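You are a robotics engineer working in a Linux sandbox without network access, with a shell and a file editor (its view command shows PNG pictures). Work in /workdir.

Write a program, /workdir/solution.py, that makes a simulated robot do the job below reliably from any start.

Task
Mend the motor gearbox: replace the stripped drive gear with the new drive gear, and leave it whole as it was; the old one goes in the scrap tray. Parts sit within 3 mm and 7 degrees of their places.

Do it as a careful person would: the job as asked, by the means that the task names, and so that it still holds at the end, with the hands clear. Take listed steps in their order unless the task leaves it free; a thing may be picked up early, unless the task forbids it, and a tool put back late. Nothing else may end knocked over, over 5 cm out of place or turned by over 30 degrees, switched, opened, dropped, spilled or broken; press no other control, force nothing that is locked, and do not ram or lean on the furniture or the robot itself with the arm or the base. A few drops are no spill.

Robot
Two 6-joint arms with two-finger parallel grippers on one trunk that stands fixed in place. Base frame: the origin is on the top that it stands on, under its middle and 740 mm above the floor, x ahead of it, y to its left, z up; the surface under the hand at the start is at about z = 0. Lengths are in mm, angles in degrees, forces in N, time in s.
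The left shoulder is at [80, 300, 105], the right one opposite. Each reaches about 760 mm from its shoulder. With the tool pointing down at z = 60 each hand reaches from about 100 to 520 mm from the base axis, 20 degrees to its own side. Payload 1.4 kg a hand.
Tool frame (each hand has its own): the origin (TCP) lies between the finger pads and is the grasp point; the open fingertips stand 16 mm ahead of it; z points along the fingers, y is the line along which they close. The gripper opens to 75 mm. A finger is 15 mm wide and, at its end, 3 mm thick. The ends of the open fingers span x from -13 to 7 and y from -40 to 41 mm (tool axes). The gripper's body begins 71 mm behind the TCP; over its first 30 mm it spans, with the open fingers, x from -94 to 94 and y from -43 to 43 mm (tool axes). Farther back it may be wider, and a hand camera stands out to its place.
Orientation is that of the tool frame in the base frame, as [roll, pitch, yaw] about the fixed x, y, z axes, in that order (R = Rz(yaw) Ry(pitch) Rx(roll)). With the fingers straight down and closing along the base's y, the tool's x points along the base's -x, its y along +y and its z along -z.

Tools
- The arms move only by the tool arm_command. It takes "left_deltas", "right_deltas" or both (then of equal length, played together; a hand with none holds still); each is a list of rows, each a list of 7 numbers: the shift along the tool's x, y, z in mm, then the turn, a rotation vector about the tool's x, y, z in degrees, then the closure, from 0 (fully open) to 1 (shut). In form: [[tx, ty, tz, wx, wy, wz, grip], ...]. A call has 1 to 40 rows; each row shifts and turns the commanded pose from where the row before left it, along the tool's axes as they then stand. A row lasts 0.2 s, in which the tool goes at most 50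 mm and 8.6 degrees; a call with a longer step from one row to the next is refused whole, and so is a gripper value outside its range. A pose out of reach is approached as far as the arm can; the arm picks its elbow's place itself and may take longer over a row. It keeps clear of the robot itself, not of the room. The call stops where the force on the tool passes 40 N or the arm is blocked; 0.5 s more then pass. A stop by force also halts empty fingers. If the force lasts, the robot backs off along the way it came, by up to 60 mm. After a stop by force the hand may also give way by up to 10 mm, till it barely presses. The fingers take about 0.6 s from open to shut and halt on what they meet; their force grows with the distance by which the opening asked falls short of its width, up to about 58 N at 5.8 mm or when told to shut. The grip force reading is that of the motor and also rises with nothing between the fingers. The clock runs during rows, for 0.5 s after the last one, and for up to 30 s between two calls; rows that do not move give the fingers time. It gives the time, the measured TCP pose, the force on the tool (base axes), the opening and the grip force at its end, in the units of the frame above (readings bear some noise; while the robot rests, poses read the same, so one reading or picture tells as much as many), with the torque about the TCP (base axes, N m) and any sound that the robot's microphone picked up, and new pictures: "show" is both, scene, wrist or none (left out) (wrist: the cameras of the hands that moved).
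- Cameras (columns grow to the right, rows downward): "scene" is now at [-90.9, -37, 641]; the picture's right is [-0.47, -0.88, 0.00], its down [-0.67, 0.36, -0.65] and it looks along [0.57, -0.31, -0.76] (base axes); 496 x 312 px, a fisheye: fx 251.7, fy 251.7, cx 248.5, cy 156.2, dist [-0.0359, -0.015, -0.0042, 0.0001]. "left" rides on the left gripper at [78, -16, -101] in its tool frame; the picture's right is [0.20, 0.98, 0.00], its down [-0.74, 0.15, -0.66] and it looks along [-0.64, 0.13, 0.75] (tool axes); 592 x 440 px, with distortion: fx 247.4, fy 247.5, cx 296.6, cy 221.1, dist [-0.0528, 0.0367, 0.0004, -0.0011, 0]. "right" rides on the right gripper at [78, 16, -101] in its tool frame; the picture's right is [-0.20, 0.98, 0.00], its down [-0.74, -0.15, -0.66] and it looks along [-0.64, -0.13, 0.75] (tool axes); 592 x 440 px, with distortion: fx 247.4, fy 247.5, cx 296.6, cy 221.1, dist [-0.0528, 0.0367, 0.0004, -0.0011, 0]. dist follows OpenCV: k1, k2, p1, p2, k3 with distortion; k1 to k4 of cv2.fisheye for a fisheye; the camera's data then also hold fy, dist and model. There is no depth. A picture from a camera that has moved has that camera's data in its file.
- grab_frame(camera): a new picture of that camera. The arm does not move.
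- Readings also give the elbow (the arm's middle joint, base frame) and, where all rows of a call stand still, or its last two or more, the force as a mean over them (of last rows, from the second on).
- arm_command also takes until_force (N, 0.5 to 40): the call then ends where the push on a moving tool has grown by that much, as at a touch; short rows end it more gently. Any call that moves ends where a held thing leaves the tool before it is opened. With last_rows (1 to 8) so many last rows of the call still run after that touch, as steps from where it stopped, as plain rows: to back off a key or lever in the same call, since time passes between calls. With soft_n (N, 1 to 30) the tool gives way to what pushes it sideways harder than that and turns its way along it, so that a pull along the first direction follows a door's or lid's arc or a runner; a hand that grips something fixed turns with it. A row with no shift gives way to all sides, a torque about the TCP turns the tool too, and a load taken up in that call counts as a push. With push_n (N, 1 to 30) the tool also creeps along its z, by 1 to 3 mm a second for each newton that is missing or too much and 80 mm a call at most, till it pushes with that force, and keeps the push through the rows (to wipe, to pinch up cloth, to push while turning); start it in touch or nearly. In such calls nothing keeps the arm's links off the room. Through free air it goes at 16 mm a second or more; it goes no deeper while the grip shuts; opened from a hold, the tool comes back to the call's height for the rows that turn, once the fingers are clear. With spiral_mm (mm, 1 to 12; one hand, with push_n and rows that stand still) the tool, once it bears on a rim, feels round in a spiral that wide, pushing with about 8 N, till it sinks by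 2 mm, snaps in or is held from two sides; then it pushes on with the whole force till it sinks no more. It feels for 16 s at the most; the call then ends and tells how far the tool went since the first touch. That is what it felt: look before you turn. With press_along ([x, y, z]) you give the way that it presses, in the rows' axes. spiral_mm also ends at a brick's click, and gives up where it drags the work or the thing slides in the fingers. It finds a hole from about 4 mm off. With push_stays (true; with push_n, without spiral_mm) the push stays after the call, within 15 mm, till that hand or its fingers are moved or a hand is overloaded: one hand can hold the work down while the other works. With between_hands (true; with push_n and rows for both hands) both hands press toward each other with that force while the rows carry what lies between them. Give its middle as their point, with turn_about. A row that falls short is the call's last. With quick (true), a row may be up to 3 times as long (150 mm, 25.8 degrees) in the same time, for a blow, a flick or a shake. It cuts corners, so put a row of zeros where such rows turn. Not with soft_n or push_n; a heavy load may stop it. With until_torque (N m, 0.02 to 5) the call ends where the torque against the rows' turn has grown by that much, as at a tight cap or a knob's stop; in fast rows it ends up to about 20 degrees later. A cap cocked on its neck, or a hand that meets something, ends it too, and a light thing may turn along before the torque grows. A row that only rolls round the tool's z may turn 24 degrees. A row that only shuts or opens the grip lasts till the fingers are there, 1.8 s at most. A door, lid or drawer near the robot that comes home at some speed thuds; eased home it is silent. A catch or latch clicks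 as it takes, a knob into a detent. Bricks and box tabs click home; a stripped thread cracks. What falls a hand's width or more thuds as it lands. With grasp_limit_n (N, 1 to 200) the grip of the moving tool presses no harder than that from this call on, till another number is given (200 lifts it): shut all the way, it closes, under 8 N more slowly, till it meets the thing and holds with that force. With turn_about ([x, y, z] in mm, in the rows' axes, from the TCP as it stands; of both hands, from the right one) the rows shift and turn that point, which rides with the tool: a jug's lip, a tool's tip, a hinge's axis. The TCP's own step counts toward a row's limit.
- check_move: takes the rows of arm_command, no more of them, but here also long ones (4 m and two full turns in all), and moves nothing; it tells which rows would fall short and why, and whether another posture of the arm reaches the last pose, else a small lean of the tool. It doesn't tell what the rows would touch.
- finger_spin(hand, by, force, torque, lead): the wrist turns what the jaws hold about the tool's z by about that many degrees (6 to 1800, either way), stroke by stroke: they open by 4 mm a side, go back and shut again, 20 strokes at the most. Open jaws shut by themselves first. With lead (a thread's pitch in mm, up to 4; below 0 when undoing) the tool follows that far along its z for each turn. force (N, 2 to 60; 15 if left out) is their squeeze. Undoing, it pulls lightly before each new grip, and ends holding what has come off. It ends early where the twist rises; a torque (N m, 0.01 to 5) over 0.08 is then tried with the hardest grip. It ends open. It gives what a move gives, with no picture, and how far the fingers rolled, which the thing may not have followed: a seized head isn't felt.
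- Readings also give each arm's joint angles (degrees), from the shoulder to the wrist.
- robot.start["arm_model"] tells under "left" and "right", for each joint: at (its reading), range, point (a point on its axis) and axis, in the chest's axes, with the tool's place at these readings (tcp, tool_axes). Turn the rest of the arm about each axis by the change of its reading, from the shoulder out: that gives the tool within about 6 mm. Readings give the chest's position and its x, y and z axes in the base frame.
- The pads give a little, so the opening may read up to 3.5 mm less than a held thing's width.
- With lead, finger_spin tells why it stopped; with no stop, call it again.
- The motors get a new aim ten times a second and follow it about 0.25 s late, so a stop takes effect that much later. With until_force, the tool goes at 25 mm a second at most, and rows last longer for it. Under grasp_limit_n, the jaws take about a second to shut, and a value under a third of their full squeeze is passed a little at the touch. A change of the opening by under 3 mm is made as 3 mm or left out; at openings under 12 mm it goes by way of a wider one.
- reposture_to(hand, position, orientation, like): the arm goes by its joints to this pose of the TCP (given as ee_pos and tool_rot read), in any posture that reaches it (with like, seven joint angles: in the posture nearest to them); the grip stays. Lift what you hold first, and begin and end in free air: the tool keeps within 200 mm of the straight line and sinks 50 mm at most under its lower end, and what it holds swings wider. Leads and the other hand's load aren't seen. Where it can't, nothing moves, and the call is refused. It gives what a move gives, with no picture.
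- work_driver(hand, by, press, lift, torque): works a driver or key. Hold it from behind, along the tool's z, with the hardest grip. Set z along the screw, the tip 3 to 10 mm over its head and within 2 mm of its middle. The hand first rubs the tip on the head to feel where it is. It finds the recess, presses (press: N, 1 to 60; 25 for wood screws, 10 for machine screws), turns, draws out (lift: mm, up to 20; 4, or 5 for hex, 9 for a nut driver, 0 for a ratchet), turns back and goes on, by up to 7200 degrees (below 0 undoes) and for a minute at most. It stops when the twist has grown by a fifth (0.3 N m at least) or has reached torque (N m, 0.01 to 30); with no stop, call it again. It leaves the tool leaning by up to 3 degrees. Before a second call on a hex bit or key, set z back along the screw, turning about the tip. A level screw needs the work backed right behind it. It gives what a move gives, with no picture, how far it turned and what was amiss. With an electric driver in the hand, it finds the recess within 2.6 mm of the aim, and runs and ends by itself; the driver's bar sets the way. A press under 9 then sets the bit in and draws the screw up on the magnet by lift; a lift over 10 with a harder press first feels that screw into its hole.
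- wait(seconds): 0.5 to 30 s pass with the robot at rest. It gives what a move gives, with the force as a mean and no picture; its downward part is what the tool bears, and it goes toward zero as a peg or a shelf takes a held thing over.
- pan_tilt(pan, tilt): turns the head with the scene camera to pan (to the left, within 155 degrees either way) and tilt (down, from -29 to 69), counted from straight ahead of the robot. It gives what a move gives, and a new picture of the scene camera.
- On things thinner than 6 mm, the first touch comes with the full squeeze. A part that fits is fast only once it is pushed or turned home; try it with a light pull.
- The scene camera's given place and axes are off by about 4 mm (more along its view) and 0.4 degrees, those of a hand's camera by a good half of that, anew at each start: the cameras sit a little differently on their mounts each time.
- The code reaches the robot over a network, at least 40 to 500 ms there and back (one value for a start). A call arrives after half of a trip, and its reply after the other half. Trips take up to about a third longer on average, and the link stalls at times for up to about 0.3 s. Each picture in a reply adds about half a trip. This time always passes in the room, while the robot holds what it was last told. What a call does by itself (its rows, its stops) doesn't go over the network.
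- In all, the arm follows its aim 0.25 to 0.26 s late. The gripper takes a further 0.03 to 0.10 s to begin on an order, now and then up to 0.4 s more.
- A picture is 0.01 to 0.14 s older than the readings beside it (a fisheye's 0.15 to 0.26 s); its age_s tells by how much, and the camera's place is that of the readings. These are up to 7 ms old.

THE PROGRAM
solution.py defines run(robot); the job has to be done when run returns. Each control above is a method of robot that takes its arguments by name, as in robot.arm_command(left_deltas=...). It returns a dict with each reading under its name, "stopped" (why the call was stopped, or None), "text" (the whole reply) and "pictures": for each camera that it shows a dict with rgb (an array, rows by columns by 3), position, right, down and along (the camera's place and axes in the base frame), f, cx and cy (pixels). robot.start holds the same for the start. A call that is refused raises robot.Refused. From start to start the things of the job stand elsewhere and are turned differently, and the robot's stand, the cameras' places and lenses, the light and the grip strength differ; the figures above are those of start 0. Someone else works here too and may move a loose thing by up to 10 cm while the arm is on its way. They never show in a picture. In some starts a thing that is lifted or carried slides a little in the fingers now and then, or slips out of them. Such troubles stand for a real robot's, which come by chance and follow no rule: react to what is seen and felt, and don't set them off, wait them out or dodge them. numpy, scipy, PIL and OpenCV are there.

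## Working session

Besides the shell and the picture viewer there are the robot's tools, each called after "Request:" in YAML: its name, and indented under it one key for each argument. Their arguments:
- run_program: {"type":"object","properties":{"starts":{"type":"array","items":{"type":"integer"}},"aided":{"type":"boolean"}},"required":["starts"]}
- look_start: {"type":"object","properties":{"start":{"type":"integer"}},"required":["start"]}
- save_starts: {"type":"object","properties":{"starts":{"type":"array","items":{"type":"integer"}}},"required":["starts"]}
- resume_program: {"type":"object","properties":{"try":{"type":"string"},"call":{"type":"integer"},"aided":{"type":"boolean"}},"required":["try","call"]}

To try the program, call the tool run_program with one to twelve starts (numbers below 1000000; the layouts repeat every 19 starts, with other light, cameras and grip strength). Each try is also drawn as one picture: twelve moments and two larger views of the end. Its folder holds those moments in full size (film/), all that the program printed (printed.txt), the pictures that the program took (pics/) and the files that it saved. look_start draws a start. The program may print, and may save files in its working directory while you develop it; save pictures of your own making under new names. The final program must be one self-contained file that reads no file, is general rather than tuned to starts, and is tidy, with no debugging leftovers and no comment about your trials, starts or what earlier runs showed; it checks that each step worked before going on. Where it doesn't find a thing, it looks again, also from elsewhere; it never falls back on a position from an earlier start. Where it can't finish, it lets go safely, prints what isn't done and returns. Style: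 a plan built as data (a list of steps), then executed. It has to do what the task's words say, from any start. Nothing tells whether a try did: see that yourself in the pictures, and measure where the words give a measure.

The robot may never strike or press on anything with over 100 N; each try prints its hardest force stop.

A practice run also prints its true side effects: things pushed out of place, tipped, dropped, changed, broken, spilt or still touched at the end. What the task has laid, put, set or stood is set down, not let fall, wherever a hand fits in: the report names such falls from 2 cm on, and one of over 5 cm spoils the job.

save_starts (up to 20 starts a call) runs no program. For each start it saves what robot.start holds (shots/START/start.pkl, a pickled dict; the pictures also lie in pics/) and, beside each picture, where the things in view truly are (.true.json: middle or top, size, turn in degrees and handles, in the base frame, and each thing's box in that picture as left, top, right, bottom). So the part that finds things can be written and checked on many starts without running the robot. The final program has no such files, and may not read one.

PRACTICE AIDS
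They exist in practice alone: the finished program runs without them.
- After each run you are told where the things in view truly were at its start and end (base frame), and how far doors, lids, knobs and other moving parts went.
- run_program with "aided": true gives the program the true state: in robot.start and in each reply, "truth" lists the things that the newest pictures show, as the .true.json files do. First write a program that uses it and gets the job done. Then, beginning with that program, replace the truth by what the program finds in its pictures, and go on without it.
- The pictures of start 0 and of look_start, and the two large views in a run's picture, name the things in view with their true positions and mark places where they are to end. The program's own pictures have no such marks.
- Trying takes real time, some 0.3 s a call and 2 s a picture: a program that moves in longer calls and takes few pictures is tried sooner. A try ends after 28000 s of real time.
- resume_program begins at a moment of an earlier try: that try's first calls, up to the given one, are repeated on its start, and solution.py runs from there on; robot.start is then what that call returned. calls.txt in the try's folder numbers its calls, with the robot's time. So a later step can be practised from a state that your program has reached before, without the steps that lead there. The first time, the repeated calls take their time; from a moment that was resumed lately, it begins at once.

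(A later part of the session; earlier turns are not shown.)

```bash
cd /workdir; ls -la src dev; cat src/a_head.py src/b_shape.py src/c_models.py
```

```text
dev:
total 732
drwxr-xr-x  2 agent agent   4096 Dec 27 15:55 .
drwxr-xr-x 10 agent agent   4096 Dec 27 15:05 ..
-rw-r--r--  1 agent agent   4716 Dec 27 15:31 ba.py
-rw-r--r--  1 agent agent 627097 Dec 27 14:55 ba1.pkl
-rw-r--r--  1 agent agent   5803 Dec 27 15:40 ba1.py
-rw-r--r--  1 agent agent   3408 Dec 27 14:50 base.py
-rw-r--r--  1 agent agent     92 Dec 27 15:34 bl.py
-rw-r--r--  1 agent agent    575 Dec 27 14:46 crop.py
-rw-r--r--  1 agent agent   2016 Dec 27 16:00 dbg.py
-rw-r--r--  1 agent agent    656 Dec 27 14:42 e1.py
-rw-r--r--  1 agent agent   2049 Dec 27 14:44 e2.py
-rw-r--r--  1 agent agent   2587 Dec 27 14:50 e3.py
-rw-r--r--  1 agent agent   5691 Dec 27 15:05 e4.py
-rw-r--r--  1 agent agent   6878 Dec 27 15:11 e5.py
-rw-r--r--  1 agent agent   1082 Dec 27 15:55 e6.py
-rw-r--r--  1 agent agent   3278 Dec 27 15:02 fing.py
-rw-r--r--  1 agent agent   1872 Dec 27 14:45 geo.py
-rw-r--r--  1 agent agent    931 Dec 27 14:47 grid.py
-rw-r--r--  1 agent agent   2099 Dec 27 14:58 k2.py
-rw-r--r--  1 agent agent   2111 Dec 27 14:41 kin.py
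-rw-r--r--  1 agent agent    191 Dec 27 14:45 ld.py
-rwxr-xr-x  1 agent agent    113 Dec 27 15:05 mk.sh
-rw-r--r--  1 agent agent    704 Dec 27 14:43 mont.py
-rw-r--r--  1 agent agent    942 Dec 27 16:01 t.py
-rw-r--r--  1 agent agent    262 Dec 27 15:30 unpack.py
-rw-r--r--  1 agent agent    857 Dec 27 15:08 vz.py

src:
total 72
drwxr-xr-x  2 agent agent  4096 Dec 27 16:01 .
drwxr-xr-x 10 agent agent  4096 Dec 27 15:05 ..
-rw-r--r--  1 agent agent  2580 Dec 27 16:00 a_head.py
-rw-r--r--  1 agent agent  5169 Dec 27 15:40 b_shape.py
-rw-r--r--  1 agent agent  4274 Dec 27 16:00 c_models.py
-rw-r--r--  1 agent agent 10561 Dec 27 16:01 d_view.py
-rw-r--r--  1 agent agent  3616 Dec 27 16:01 e_belief.py
-rw-r--r--  1 agent agent 13992 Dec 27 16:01 f_arm.py
-rw-r--r--  1 agent agent  8467 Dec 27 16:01 g_bench.py
from dataclasses import dataclass

import cv2
import numpy as np
from scipy.linalg import block_diag
from scipy.spatial import ConvexHull
from scipy.spatial.transform import Rotation


# ----------------------------------------------------------------------------- frames

UP = np.array([0.0, 0.0, 1.0])


def turn(vector):
    """The rotation matrix of a rotation vector in degrees."""
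    return cv2.Rodrigues(np.radians(np.asarray(vector, float)))[0]


def turn_of(rotation):
    """The rotation vector, in degrees, of a rotation matrix."""
    return Rotation.from_matrix(rotation).as_rotvec(degrees=True)


def frame(place=(0, 0, 0), rotation=None):
    pose = np.eye(4)
    pose[:3, 3] = place
    if rotation is not None:
        pose[:3, :3] = rotation
    return pose


def upright(x, y, yaw=0.0, z=0.0):
    return frame((x, y, z), turn((0, 0, yaw)))


def inverse(pose):
    return frame(-pose[:3, :3].T @ pose[:3, 3], pose[:3, :3].T)


def carry(pose, points):
    return np.asarray(points, float) @ pose[:3, :3].T + pose[:3, 3]


def nudge(six):
    """The frame of a shift (mm) and a turn (degrees)."""
    return frame(six[:3], turn(six[3:]))


def shifted(pose, by):
    return frame(pose[:3, 3] + by, pose[:3, :3])


def above(pose, height):
    return shifted(pose, UP * height)


def gap_between(pose, other):
    """The shift (mm) and the turn (degrees), in base axes, that take `pose` to `other`."""
    return np.r_[other[:3, 3] - pose[:3, 3], turn_of(other[:3, :3] @ pose[:3, :3].T)]


def span(pose, other):
    """How far apart two poses are, a degree counting as 6 mm."""
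    gap = gap_between(pose, other)
    return max(np.linalg.norm(gap[:3]), 6 * np.linalg.norm(gap[3:]), 1e-6)


def toward(pose, other, share):
    gap = share * gap_between(pose, other)
    return frame(pose[:3, 3] + gap[:3], turn(gap[3:]) @ pose[:3, :3])


def heading(vector):
    return float(np.degrees(np.arctan2(vector[1], vector[0])))


def bearing(angle):
    return np.array([np.cos(np.radians(angle)), np.sin(np.radians(angle)), 0.0])


def wrap(angle, period=360.0):
    return (angle + period / 2) % period - period / 2


def lean_of(pose):
    """The angle, in degrees, between a frame's z and the upright."""
    return float(np.degrees(np.arccos(np.clip(pose[2, 2], -1, 1))))


def unit(vectors):
    return vectors / np.maximum(np.linalg.norm(vectors, axis=-1, keepdims=True), 1e-9)


def tool_axes(course, pitch):
    """Fingers that close level and point `pitch` degrees below the heading `course`."""
    return turn((0, 0, course)) @ turn((0, 90 + pitch, 0))


# ----------------------------------------------------------------------------- shapes

def tone(rgb):
    """Log brightness, warmth and greenness: their steps outlast a change of light."""
    log = np.log(np.asarray(rgb, np.float32) + 20)
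    red, green, blue = log[..., 0], log[..., 1], log[..., 2]
    return np.stack([0.2 * red + 0.3 * green + 0.1 * blue, red - blue,
                     1.5 * (green - 0.5 * (red + blue))], axis=-1)


COLOURS = {  # a face that looks up, a face that looks sideways
    "table": ((132, 132, 138), (132, 132, 138)),
    "iron": ((85, 85, 92), (55, 56, 62)),
    "black": ((62, 62, 64), (35, 35, 37)),
    "blue": ((62, 64, 75), (45, 50, 62)),
    "orange": ((210, 95, 55), (175, 70, 38)),
    "copper": ((160, 72, 28), (140, 60, 20)),
    "zinc": ((170, 170, 168), (125, 125, 123)),
    "steel": ((165, 163, 160), (115, 110, 105)),
    "brass": ((190, 155, 70), (140, 110, 45)),
    "seal": ((75, 120, 200), (75, 120, 200)),
    "rust": ((105, 70, 48), (70, 42, 24)),
    "ratchet": ((140, 135, 130), (68, 68, 78)),
    "bush": ((140, 85, 15), (140, 85, 15)),
    "pine": ((205, 170, 115), (145, 115, 72)),
    "oak": ((190, 138, 88), (128, 80, 40)),
    "red": ((150, 28, 28), (120, 20, 20)),
    "hole": ((45, 35, 28), (45, 35, 28)),
}
TONES = {name: tone(faces) for name, faces in COLOURS.items()}


class Solid:
    """An upright prism whose outline is a rectangle (half sides a, b) grown by r.

    `edges` names those worth looking for: t(op), f(oot), s(ides). A `hollow` one is open at the top.
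    """

    def __init__(self, colour, z0, z1, r, x=0.0, y=0.0, a=0.0, b=0.0, edges="tfs", hollow=False):
        self.colour, self.edges, self.hollow = colour, edges, hollow
        self.z0, self.z1, self.r = z0, z1, r
        self.centre, self.half = np.array([x, y], float), np.array([a, b], float)
        angles = np.radians(np.arange(0, 360, 10 if r > 3 else 45))
        normals = np.c_[np.cos(angles), np.sin(angles), 0 * angles]
        reach = normals[:, :2] @ self.centre + np.abs(normals[:, :2]) @ self.half + r - 0.25
        self.planes = np.vstack([[0, 0, 1, -z1], [0, 0, -1, z0], np.c_[normals, -reach]])
        self.middle = np.array([x, y, (z0 + z1) / 2])
        self.bound = np.hypot(np.hypot(a, b) + r, (z1 - z0) / 2) + 1
        self.rim = self.outline()

    def outline(self):
        """The middles and the runs of short pieces round the outline."""
        step = np.clip((self.r + self.half.max()) / 10, 1.0, 5.0)
        signs = np.array([(1, 1), (-1, 1), (-1, -1), (1, -1), (1, 1)])
        knots = []
        for k in range(4):
            angles = np.linspace(k, k + 1, 2 + int(self.r * np.pi / 2 / step)) * np.pi / 2
            arc = signs[k] * self.half + self.r * np.c_[np.cos(angles), np.sin(angles)]
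            side = (signs[k + 1] - signs[k]) * self.half
            count = int(np.ceil(np.linalg.norm(side) / step))
            knots += [*arc[:-1], *(arc[-1] + side * i / count for i in range(count))]
        runs = np.roll(knots, -1, axis=0) - knots
        return self.centre + knots + runs / 2, runs

    def samples(self, eye):
        """For each edge seen from `eye`, the middles and the runs of its pieces."""
        middles, runs = self.rim
        lines = [(np.c_[middles, np.full(len(runs), z)], np.c_[runs, np.zeros(len(runs))])
                 for kind, z in (("t", self.z1), ("f", self.z0)) if kind in self.edges]
        if "s" in self.edges:
            rays = middles - eye[:2]
            ahead = self.centre - eye[:2]
            aside = np.arctan2(rays @ (-ahead[1], ahead[0]), rays @ ahead)
            count = max(2, int((self.z1 - self.z0) / 2))
            run = UP * (self.z1 - self.z0) / count
            for widest in middles[[aside.argmin(), aside.argmax()]]:
                lines.append((np.r_[widest, self.z0] + np.outer(np.arange(count) + 0.5, run),
                              np.tile(run, (count, 1))))
        return lines

    def distance(self, points):
        aside = np.linalg.norm(np.maximum(np.abs(points[:, :2] - self.centre) - self.half, 0), axis=1) - self.r
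        above = np.maximum(self.z0 - points[:, 2], points[:, 2] - self.z1)
        return np.hypot(np.maximum(np.abs(aside) if self.hollow else aside, 0), np.maximum(above, 0))


def block(colour, z0, z1, length, width, bevel=0.5, **more):
    return Solid(colour, z0, z1, bevel, a=length / 2 - bevel, b=width / 2 - bevel, **more)


def patch(colour, z, r, **more):
    """A round mark or the mouth of a hole on a face that looks up."""
    return Solid(colour, z - 0.1, z + 0.02, r, **{"edges": "t", **more})


def entry(planes, eye, rays, hollow=False):
    """Where rays from `eye` meet a convex body (inf if never), and by which plane they enter it."""
    height = planes[:, :3] @ eye + planes[:, 3]
    slope = rays @ planes[:, :3].T
    slope[np.abs(slope) < 1e-9] = 1e-9
    at = -height / slope
    inward = np.where(slope < 0, at, -np.inf)
    first, last = inward.max(axis=1), np.where(slope > 0, at, np.inf).min(axis=1)
    plane = inward.argmax(axis=1)
    return np.where((first < last) & (last > 0), np.where(hollow & (plane == 0), last, first), np.inf), plane


SPINDLE, MOTOR = -13.0, 13.0
SHAPES = {
    "case": [block("iron", 0, 14.8, 131.7, 109.7, 1.5, edges="t"),
             Solid("iron", 14.8, 25, 26.3, x=SPINDLE, edges="f"),
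             Solid("orange", 25, 52, 19, x=SPINDLE, edges=""),
             Solid("orange", 52, 61.5, 27.9, a=13.1, edges="ts"),
             Solid("zinc", 61.6, 66, 24.5, a=13, edges="", hollow=True),
             patch("bush", 61.7, 5.3, x=MOTOR),
             Solid("steel", 62, 68, 8, x=SPINDLE, edges=""),
             Solid("steel", 68, 102, 5, x=SPINDLE, edges="s")],
    "cover": [Solid("zinc", 0, 47.5, 28.1, a=13), patch("hole", 47.5, 5.8, x=MOTOR)],
    "coil": [Solid("black", 0, 5.1, 25.8), Solid("copper", 5.1, 8.4, 24, edges=""),
             Solid("black", 8.4, 44, 25.8, edges="tf"), Solid("blue", 10.5, 41.5, 27.3, edges="s"),
             Solid("copper", 44, 47.5, 24, edges=""), Solid("black", 47.5, 52, 25.8), patch("hole", 52, 19.5)],
    "armature": [Solid("steel", 0, 6, 2.4, edges=""), Solid("steel", 6, 27, 3.85, edges="s"),
                 Solid("steel", 27, 54.2, 4.9, edges="s"), Solid("black", 54.2, 61.2, 16.9, edges="fs"),
                 Solid("copper", 65.3, 71.3, 15, edges="f"), Solid("blue", 71.3, 104.5, 17.3),
                 Solid("copper", 104.5, 112, 15, edges=""), Solid("copper", 112, 125.1, 10.9, edges="ts"),
                 Solid("steel", 125.1, 137.5, 3.9, edges="s")],
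    "bearing": [Solid("steel", 0, 7.8, 12.6, edges="fs"), patch("seal", 7.82, 11), patch("steel", 7.84, 7.4),
                patch("hole", 7.86, 5.3)],
    "ratchet": [Solid("ratchet", 0, 7.5, 16.1), patch("blue", 7.52, 8.75)],
    "spacer": [Solid("brass", 0, 7.2, 10.1), patch("hole", 7.2, 5.9)],
    "old gear": [Solid("rust", 0, 10, 21.4), patch("hole", 10, 5.45)],
    "new gear": [Solid("steel", 0, 10, 21.4), patch("hole", 10, 5.3)],
    "board": [block("pine", 0, 9, 270.2, 230, edges="t"), block("oak", 9, 24.4, 270.2, 7.7, y=111.2),
              *(Solid("oak", 9, 21, 13, x=x, y=-80, edges="") for x in (-94, -31, 31, 94))],
    "rest": [block("oak", 9, 64.5, 29.3, 29.3), patch("hole", 64.5, 5.65)],
    "spares": [block("pine", 0, 9, 90, 90, edges="t"), block("oak", 9, 24.4, 90, 7.6, y=41.3),
               Solid("oak", 9, 17, 13, y=-5, edges="")],
    "tray": [block("red", 4, 28, 109.2, 109.2, 12, edges="t", hollow=True)],
}
ROBOT = [Solid("iron", 0, 92, 1, a=49, b=330), Solid("iron", 0, 600, 84, x=-77),
         *(Solid("iron", 0, 150, 60, x=68, y=y) for y in (300, -300))]


@dataclass(frozen=True)
class Part:
    """How a loose part is held."""
    width: float
    weight: float
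    toe: float  # the height of the fingertips over its foot
    pitches: tuple  # of the fingers, the best first
    round: bool = True


RING_PITCHES = (80, 72, 64, 58)
PARTS = {
    "coil": Part(54.3, 4.0, 20, (56, 52)),
    "armature": Part(34.1, 2.5, 76, (60, 56, 52)),
    "cover": Part(55.5, 1.4, 10, (75, 82, 68, 88, 60), round=False),
    "bearing": Part(25.5, 0.2, 1.5, RING_PITCHES),
    "ratchet": Part(31.5, 0.4, 1.5, RING_PITCHES),
    "spacer": Part(19.7, 0.15, 1.5, RING_PITCHES),
    "old gear": Part(42.3, 0.9, 1.5, RING_PITCHES),
    "new gear": Part(42.3, 0.9, 1.5, RING_PITCHES),
}


@dataclass(frozen=True)
class Socket:
    """The place of a part's foot on another thing, and the heights at which to stop on the way down to it."""
    place: tuple
    stops: tuple  # the first is just over the mouth; the others are just over or just past a narrow spot


ON_SPINDLE = (106.5, 98)
SOCKETS = {
    ("coil", "case"): Socket((MOTOR, 0, 110), (198, 172, 155, 121)),
    ("armature", "case"): Socket((MOTOR, 0, 56), (114, 100, 86, 78, 66)),
    ("cover", "case"): Socket((0, 0, 62), (107, 82, 70)),
    ("bearing", "case"): Socket((SPINDLE, 0, 95), ON_SPINDLE),
    ("ratchet", "case"): Socket((SPINDLE, 0, 86), ON_SPINDLE),
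    ("spacer", "case"): Socket((SPINDLE, 0, 78), ON_SPINDLE),
    ("old gear", "case"): Socket((SPINDLE, 0, 68), ON_SPINDLE),
    ("new gear", "case"): Socket((SPINDLE, 0, 68), ON_SPINDLE),
    ("armature", "rest"): Socket((0, 0, 10.6), (68.5, 54, 41, 33)),
    ("new gear", "spares"): Socket((0, -5, 17), (32,)),
}
FLOORS = {"board": (9, 135, 107), "spares": (9, 45, 37), "tray": (4, 48, 48)}  # height, half length, half width
```

```bash
cd /workdir; cat src/d_view.py src/e_belief.py
```

```text
# ----------------------------------------------------------------------------- pictures

class View:
    """One picture with its lens; `blinds` are convex bodies that hide what lies behind them."""

    def __init__(self, picture, blinds=()):
        self.focal = np.array([picture["f"], picture["fy"]])
        self.centre = np.array([picture["cx"], picture["cy"]]) - 0.5
        self.dist = np.asarray(picture["dist"], float)
        self.fisheye = picture["model"] == "fisheye"
        self.blinds = list(blinds)
        rgb = np.asarray(picture["rgb"], np.float32)
        self.size = np.array(rgb.shape[1::-1])
        self.smooth = cv2.GaussianBlur(rgb, (0, 0), 0.6)
        self.tones = {}

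    def tone(self, blur):
        if blur not in self.tones:
            self.tones[blur] = cv2.GaussianBlur(tone(self.smooth), (0, 0), blur)
        return self.tones[blur]

    def project(self, points):
        k = self.dist
        if self.fisheye:
            radius = np.maximum(np.hypot(points[..., 0], points[..., 1]), 1e-9)
            angle = np.arctan2(radius, points[..., 2])
            flat = points[..., :2] * (angle * np.polyval([*k[::-1], 1], angle ** 2) / radius)[..., None]
        else:
            x, y = (np.clip(points[..., i] / np.maximum(points[..., 2], 1.0), -2, 2) for i in (0, 1))
            r2 = x * x + y * y
            gain = 1 + r2 * (k[0] + r2 * (k[1] + r2 * k[4]))
            flat = np.stack([x * gain + 2 * k[2] * x * y + k[3] * (r2 + 2 * x * x),
                             y * gain + 2 * k[3] * x * y + k[2] * (r2 + 2 * y * y)], axis=-1)
        return self.centre + self.focal * flat

    def inside(self, pixels, margin=5):
        return ((pixels > margin) & (pixels < self.size - 1 - margin)).all(axis=-1)

    @staticmethod
    def read(image, pixels):
        pixels = pixels.astype(np.float32)
        return cv2.remap(image, pixels[..., 0], pixels[..., 1], cv2.INTER_LINEAR,
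                         borderMode=cv2.BORDER_REPLICATE)


def cast(rays, shapes, poses):
    """The distance and the tone of the first solid that each ray meets."""
    depth = np.full(len(rays), np.inf)
    tones = np.tile(TONES["table"][0], (len(rays), 1))
    for solids, pose in zip(shapes, poses):
        eye, local = inverse(pose)[:3, 3], rays @ pose[:3, :3]
        for solid in solids:
            ahead = solid.middle - eye
            near = np.flatnonzero(local @ ahead > np.sqrt(max(ahead @ ahead - solid.bound ** 2, 0)))
            if len(near):
                at, plane = entry(solid.planes, eye, local[near], solid.hollow)
                nearer = at < depth[near]
                depth[near[nearer]] = at[nearer]
                tones[near[nearer]] = TONES[solid.colour][np.minimum(plane[nearer], 1)]
    return depth, tones


class Edges:
    """Pieces of edge in the camera's frame, each with the step of tone expected across it."""

    def __init__(self, view, points, runs, steps, body, line):
        self.points, self.step, self.body, self.line = points, steps, body, line
        self.pixels = view.project(points)
        self.slopes = np.stack([view.project(points + axis) - self.pixels for axis in 0.1 * np.eye(3)],
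                               axis=-1) / 0.1
        along = np.einsum("nij,nj->ni", self.slopes, runs)
        self.normal = unit(along[:, ::-1] * (-1, 1))
        self.length = np.linalg.norm(along, axis=1)

    def motion(self, twists):
        """Pixels moved for a unit of each parameter, given each body's (shift, turn) for it."""
        twist = twists[self.body]
        moved = twist[:, :, :3] + np.cross(twist[:, :, 3:], self.points[:, None])
        return self.slopes @ moved.transpose(0, 2, 1)

    def likeness(self, view, moves, gap, chosen=slice(None)):
        """How like the expected steps of tone those in the picture are, from -1 to 1."""
        image, pixels = view.tone(gap / 2), self.pixels[chosen] + moves
        aside, step = gap * self.normal[chosen], self.step[chosen]
        seen = view.read(image, pixels + aside) - view.read(image, pixels - aside)
        return 2 * (seen * step).sum(-1) / ((seen ** 2).sum(-1) + (step ** 2).sum(-1) + 0.01)

    def match(self, view, spread):
        """For each piece, the offset along its normal to the likeliest edge, and its worth."""
        offsets = np.arange(-np.ceil(2.5 * spread) - 2, np.ceil(2.5 * spread) + 2.1, 0.5)
        line = self.pixels[:, None] + offsets[None, :, None] * self.normal[:, None]
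        along = (self.normal[:, ::-1] * (1, -1))[:, None]
        profile = sum(view.read(view.smooth, line + s * along) for s in (-1, 0, 1)) / 3
        strength = np.linalg.norm(profile[:, 3:-1] - profile[:, 1:-3], axis=-1)
        before, peak, after = strength[:, :-2], strength[:, 1:-1], strength[:, 2:]
        tones = tone(profile)
        seen, step = tones[:, 6:] - tones[:, :-6], self.step[:, None]
        agree = (seen * step).sum(-1) / np.sqrt(((seen ** 2).sum(-1) + 0.003) * ((step ** 2).sum(-1) + 0.003))
        sure = np.clip(np.linalg.norm(step, axis=-1) / 0.3, 0, 1)
        worth = (1 - sure) * 0.6 + sure * np.clip(agree, 0, 1) ** 2
        worth = worth * peak ** 2 / (peak ** 2 + 100) * ((peak >= before) & (peak > after))
        best = (worth * np.exp(-0.5 * (offsets[3:-3] / spread) ** 2)).argmax(axis=1)
        at = np.arange(len(best)), best
        bend = np.minimum(before[at] - 2 * peak[at] + after[at], -1e-6)
        return offsets[3:-3][best] + 0.25 * np.clip((before[at] - after[at]) / bend, -1, 1), worth[at]


def pieces(shapes, poses):
    """All pieces of edge of the shapes: their middles, runs, bodies and lines."""
    points, runs, owners = [], [], []
    for body, (solids, pose) in enumerate(zip(shapes, poses)):
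        eye = inverse(pose)[:3, 3]
        for solid in solids:
            for middles, steps in solid.samples(eye):
                points.append(carry(pose, middles))
                runs.append(steps @ pose[:3, :3].T)
                owners.append(np.tile((body, len(owners)), (len(steps), 1)))
    return np.vstack(points), np.vstack(runs), *np.vstack(owners).T


def sight(view, shapes, poses, first=None):
    """The edges that the shapes, or the `first` few of them, would show at these poses in the camera's frame."""
    points, runs, body, line = pieces(shapes[:first], poses)
    kept = np.flatnonzero((points[:, 2] > 20) & view.inside(view.project(points)))
    rays, distance = unit(points[kept]), np.linalg.norm(points[kept], axis=1)
    clear = cast(rays, shapes, poses)[0] > distance - 1.2
    for planes in view.blinds:
        clear &= entry(planes, np.zeros(3), rays)[0] > distance
    kept, rays, distance = kept[clear], rays[clear], distance[clear]
    aside = unit(np.cross(rays, runs[kept])) * 1.3 / view.focal[0]
    (depth_a, tone_a), (depth_b, tone_b) = (cast(unit(rays + s * aside), shapes, poses) for s in (1, -1))
    clear = np.maximum(depth_a, depth_b) > distance - 3
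    kept = kept[clear]
    edges = Edges(view, points[kept], runs[kept], (tone_a - tone_b)[clear], body[kept], line[kept])
    edges.kept = kept
    return edges


def twists_of(place, values):
    """Each body's motion in the camera's frame for a unit of each parameter."""
    backs = np.array([inverse(pose) for pose in place(values)])
    change = np.array([place(values + step) for step in 0.01 * np.eye(len(values))]) @ backs - np.eye(4)
    return change[:, :, (0, 1, 2, 2, 0, 1), (3, 3, 3, 1, 2, 0)].transpose(1, 0, 2) / 0.01


def search(view, see, place, mean, cov, rng):
    """The likeliest parameters within the whole doubt `cov`, by narrowing random trials."""
    values, spread, weigh = mean, cov, np.linalg.inv(cov)
    edges = None
    for gap in (6, 6, 4, 4, 3, 2, 2):
        if edges is None:
            edges = see(place(values))
            weight = edges.length * np.clip(np.linalg.norm(edges.step, axis=1), 0, 0.5)
            if weight.sum() < 5:
                break
            chosen = rng.choice(len(weight), 250, p=weight / weight.sum())
            motion = edges.motion(twists_of(place, values))[chosen].reshape(-1, len(mean))
            seen = motion.T @ motion / len(chosen)
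        if np.sqrt((seen * spread).sum()) < max(gap / 3, 1.5):
            continue
        trials = rng.standard_normal((1200, len(mean))) @ np.linalg.cholesky(spread).T
        trials[0] = 0
        moves = (trials @ motion.T).reshape(len(trials), -1, 2)
        off = values + trials - mean
        score = edges.likeness(view, moves, gap, chosen).mean(axis=1) - 0.003 * ((off @ weigh) * off).sum(axis=1)
        best = trials[np.argsort(-score)[:40]]
        step = best[:6].mean(axis=0)
        scatter = ((best - step) @ seen * (best - step)).sum(axis=1).mean()
        values, edges = values + step, None
        spread = np.linalg.inv(weigh + seen * 6 / max(scatter, 0.5 * gap ** 2))
    return values


@dataclass
class Fit:
    values: np.ndarray
    cov: np.ndarray
    shown: np.ndarray  # for each body, the pixels of edge that it should show
    found: np.ndarray  # and the share of them that the picture bears out
    edges: Edges

    def score(self):
        return self.shown @ (self.found - 0.3)


def refine(view, see, place, mean, cov, values, spreads=(3, 2, 1.3, 1, 0.8)):
    """Settles the parameters on the picture's edges, as a Kalman update of (mean, cov)."""
    weigh, twists = np.linalg.inv(cov), twists_of(place, values)
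    for spread in spreads:
        edges = see(place(values))
        if len(edges.body) < 10:
            return Fit(mean, cov, np.zeros(len(twists)), np.zeros(len(twists)), edges)
        offset, worth = edges.match(view, spread)
        slope = np.einsum("ni,nik->nk", edges.normal, edges.motion(twists))
        share = edges.length / (4 + np.bincount(edges.line, edges.length)[edges.line] / 12)
        change = np.zeros(len(values))
        for _ in range(4):
            miss = offset - slope @ change
            weight = share * worth / (1 + (miss / (0.7 * spread)) ** 2) ** 2 / 0.5 ** 2
            gain = weigh + slope.T @ (slope * weight[:, None])
            change = np.linalg.solve(gain, slope.T @ (weight * offset) + weigh @ (mean - values))
        values = values + change
    edges.miss, edges.weight, edges.worth = miss, weight, worth
    clear = edges.length * np.clip(np.linalg.norm(edges.step, axis=1) / 0.3, 0.1, 1)
    shown = np.bincount(edges.body, clear, len(twists))
    found = np.bincount(edges.body, clear * (np.abs(miss) < 1.0) * (worth > 0.25), len(twists))
    return Fit(values, np.linalg.inv(gain), shown, found / np.maximum(shown, 1), edges)


# ----------------------------------------------------------------------------- belief

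class Belief:
    """Blocks of corrections to the arms and to the things' places, with their joint covariance."""

    def __init__(self):
        self.mean, self.cov = np.zeros(0), np.zeros((0, 0))

    def add(self, doubt):
        self.mean = np.r_[self.mean, np.zeros(len(doubt))]
        self.cov = block_diag(self.cov, np.diag(np.square(doubt, dtype=float)))
        return np.arange(len(self.mean) - len(doubt), len(self.mean))

    def blur(self, block, doubt):
        self.cov[block, block] += np.square(doubt)

    def fade(self, block, keep, doubt):
        """Keeps the share `keep` of what was learnt about a block that strays by `doubt`."""
        keep = np.broadcast_to(keep, len(block))
        self.mean[block] *= keep
        self.cov[block] *= keep[:, None]
        self.cov[:, block] *= keep
        self.blur(block, np.sqrt(1 - keep ** 2) * doubt)

    def part(self, chosen):
        return self.mean[chosen], self.cov[np.ix_(chosen, chosen)]

    def learn(self, chosen, mean, cov):
        """Takes in a better estimate of the chosen entries."""
        old_mean, old_cov = self.part(chosen)
        gain = np.linalg.solve(old_cov, self.cov[chosen]).T
        self.mean = self.mean + gain @ (mean - old_mean)
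        self.cov = self.cov + gain @ (cov - old_cov) @ gain.T
        self.cov = (self.cov + self.cov.T) / 2

    def observe(self, slopes, seen, doubt):
        """Takes in measurements that are linear in the state."""
        gain = np.linalg.solve(slopes @ self.cov @ slopes.T + np.diag(np.square(doubt)), slopes @ self.cov).T
        self.mean = self.mean + gain @ (seen - slopes @ self.mean)
        self.cov = self.cov - gain @ slopes @ self.cov


def flat(shift, yaw=0.0):
    """The doubt about a thing that stands on a level face."""
    return np.maximum((shift, shift, 0.05, 0.02, 0.02, yaw), 0.02)


class Thing:
    """A rigid thing at the place `seat` on its parent: another thing, a hand, or None for the table."""

    def __init__(self, name, belief):
        self.name, self.shape, self.belief = name, SHAPES[name], belief
        self.block = belief.add(np.ones(6))
        self.parent, self.seat, self.doubt = None, None, None
        self.height = max(solid.z1 for solid in self.shape)
        self.outline = np.vstack([np.c_[rim, np.full(len(rim), z)] for solid in self.shape for z in (solid.z0, solid.z1)
                                  for rim in [solid.rim[0][::1 + len(solid.rim[0]) // 16]]])

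    def put(self, parent, seat, doubt):
        self.parent, self.seat, self.doubt = parent, seat, np.asarray(doubt, float)
        self.belief.fade(self.block, 0.0, self.doubt)

    def pose(self, state=None):
        state = self.belief.mean if state is None else state
        local = self.seat @ nudge(state[self.block])
        return local if self.parent is None else self.parent.pose(state) @ local

    def blocks(self):
        """The entries of the belief that its pose depends on."""
        return self.block if self.parent is None else np.r_[self.block, self.parent.blocks()]

    def known(self):
        return self.seat is not None and (not isinstance(self.parent, Thing) or self.parent.known())

    def rides_on(self, other):
        return self is other or isinstance(self.parent, Thing) and self.parent.rides_on(other)

    def socket(self):
        """The socket that it sits in, if any."""
        return SOCKETS.get((self.name, getattr(self.parent, "name", None)))


def pose_of(parent):
    return np.eye(4) if parent is None else parent.pose()
```

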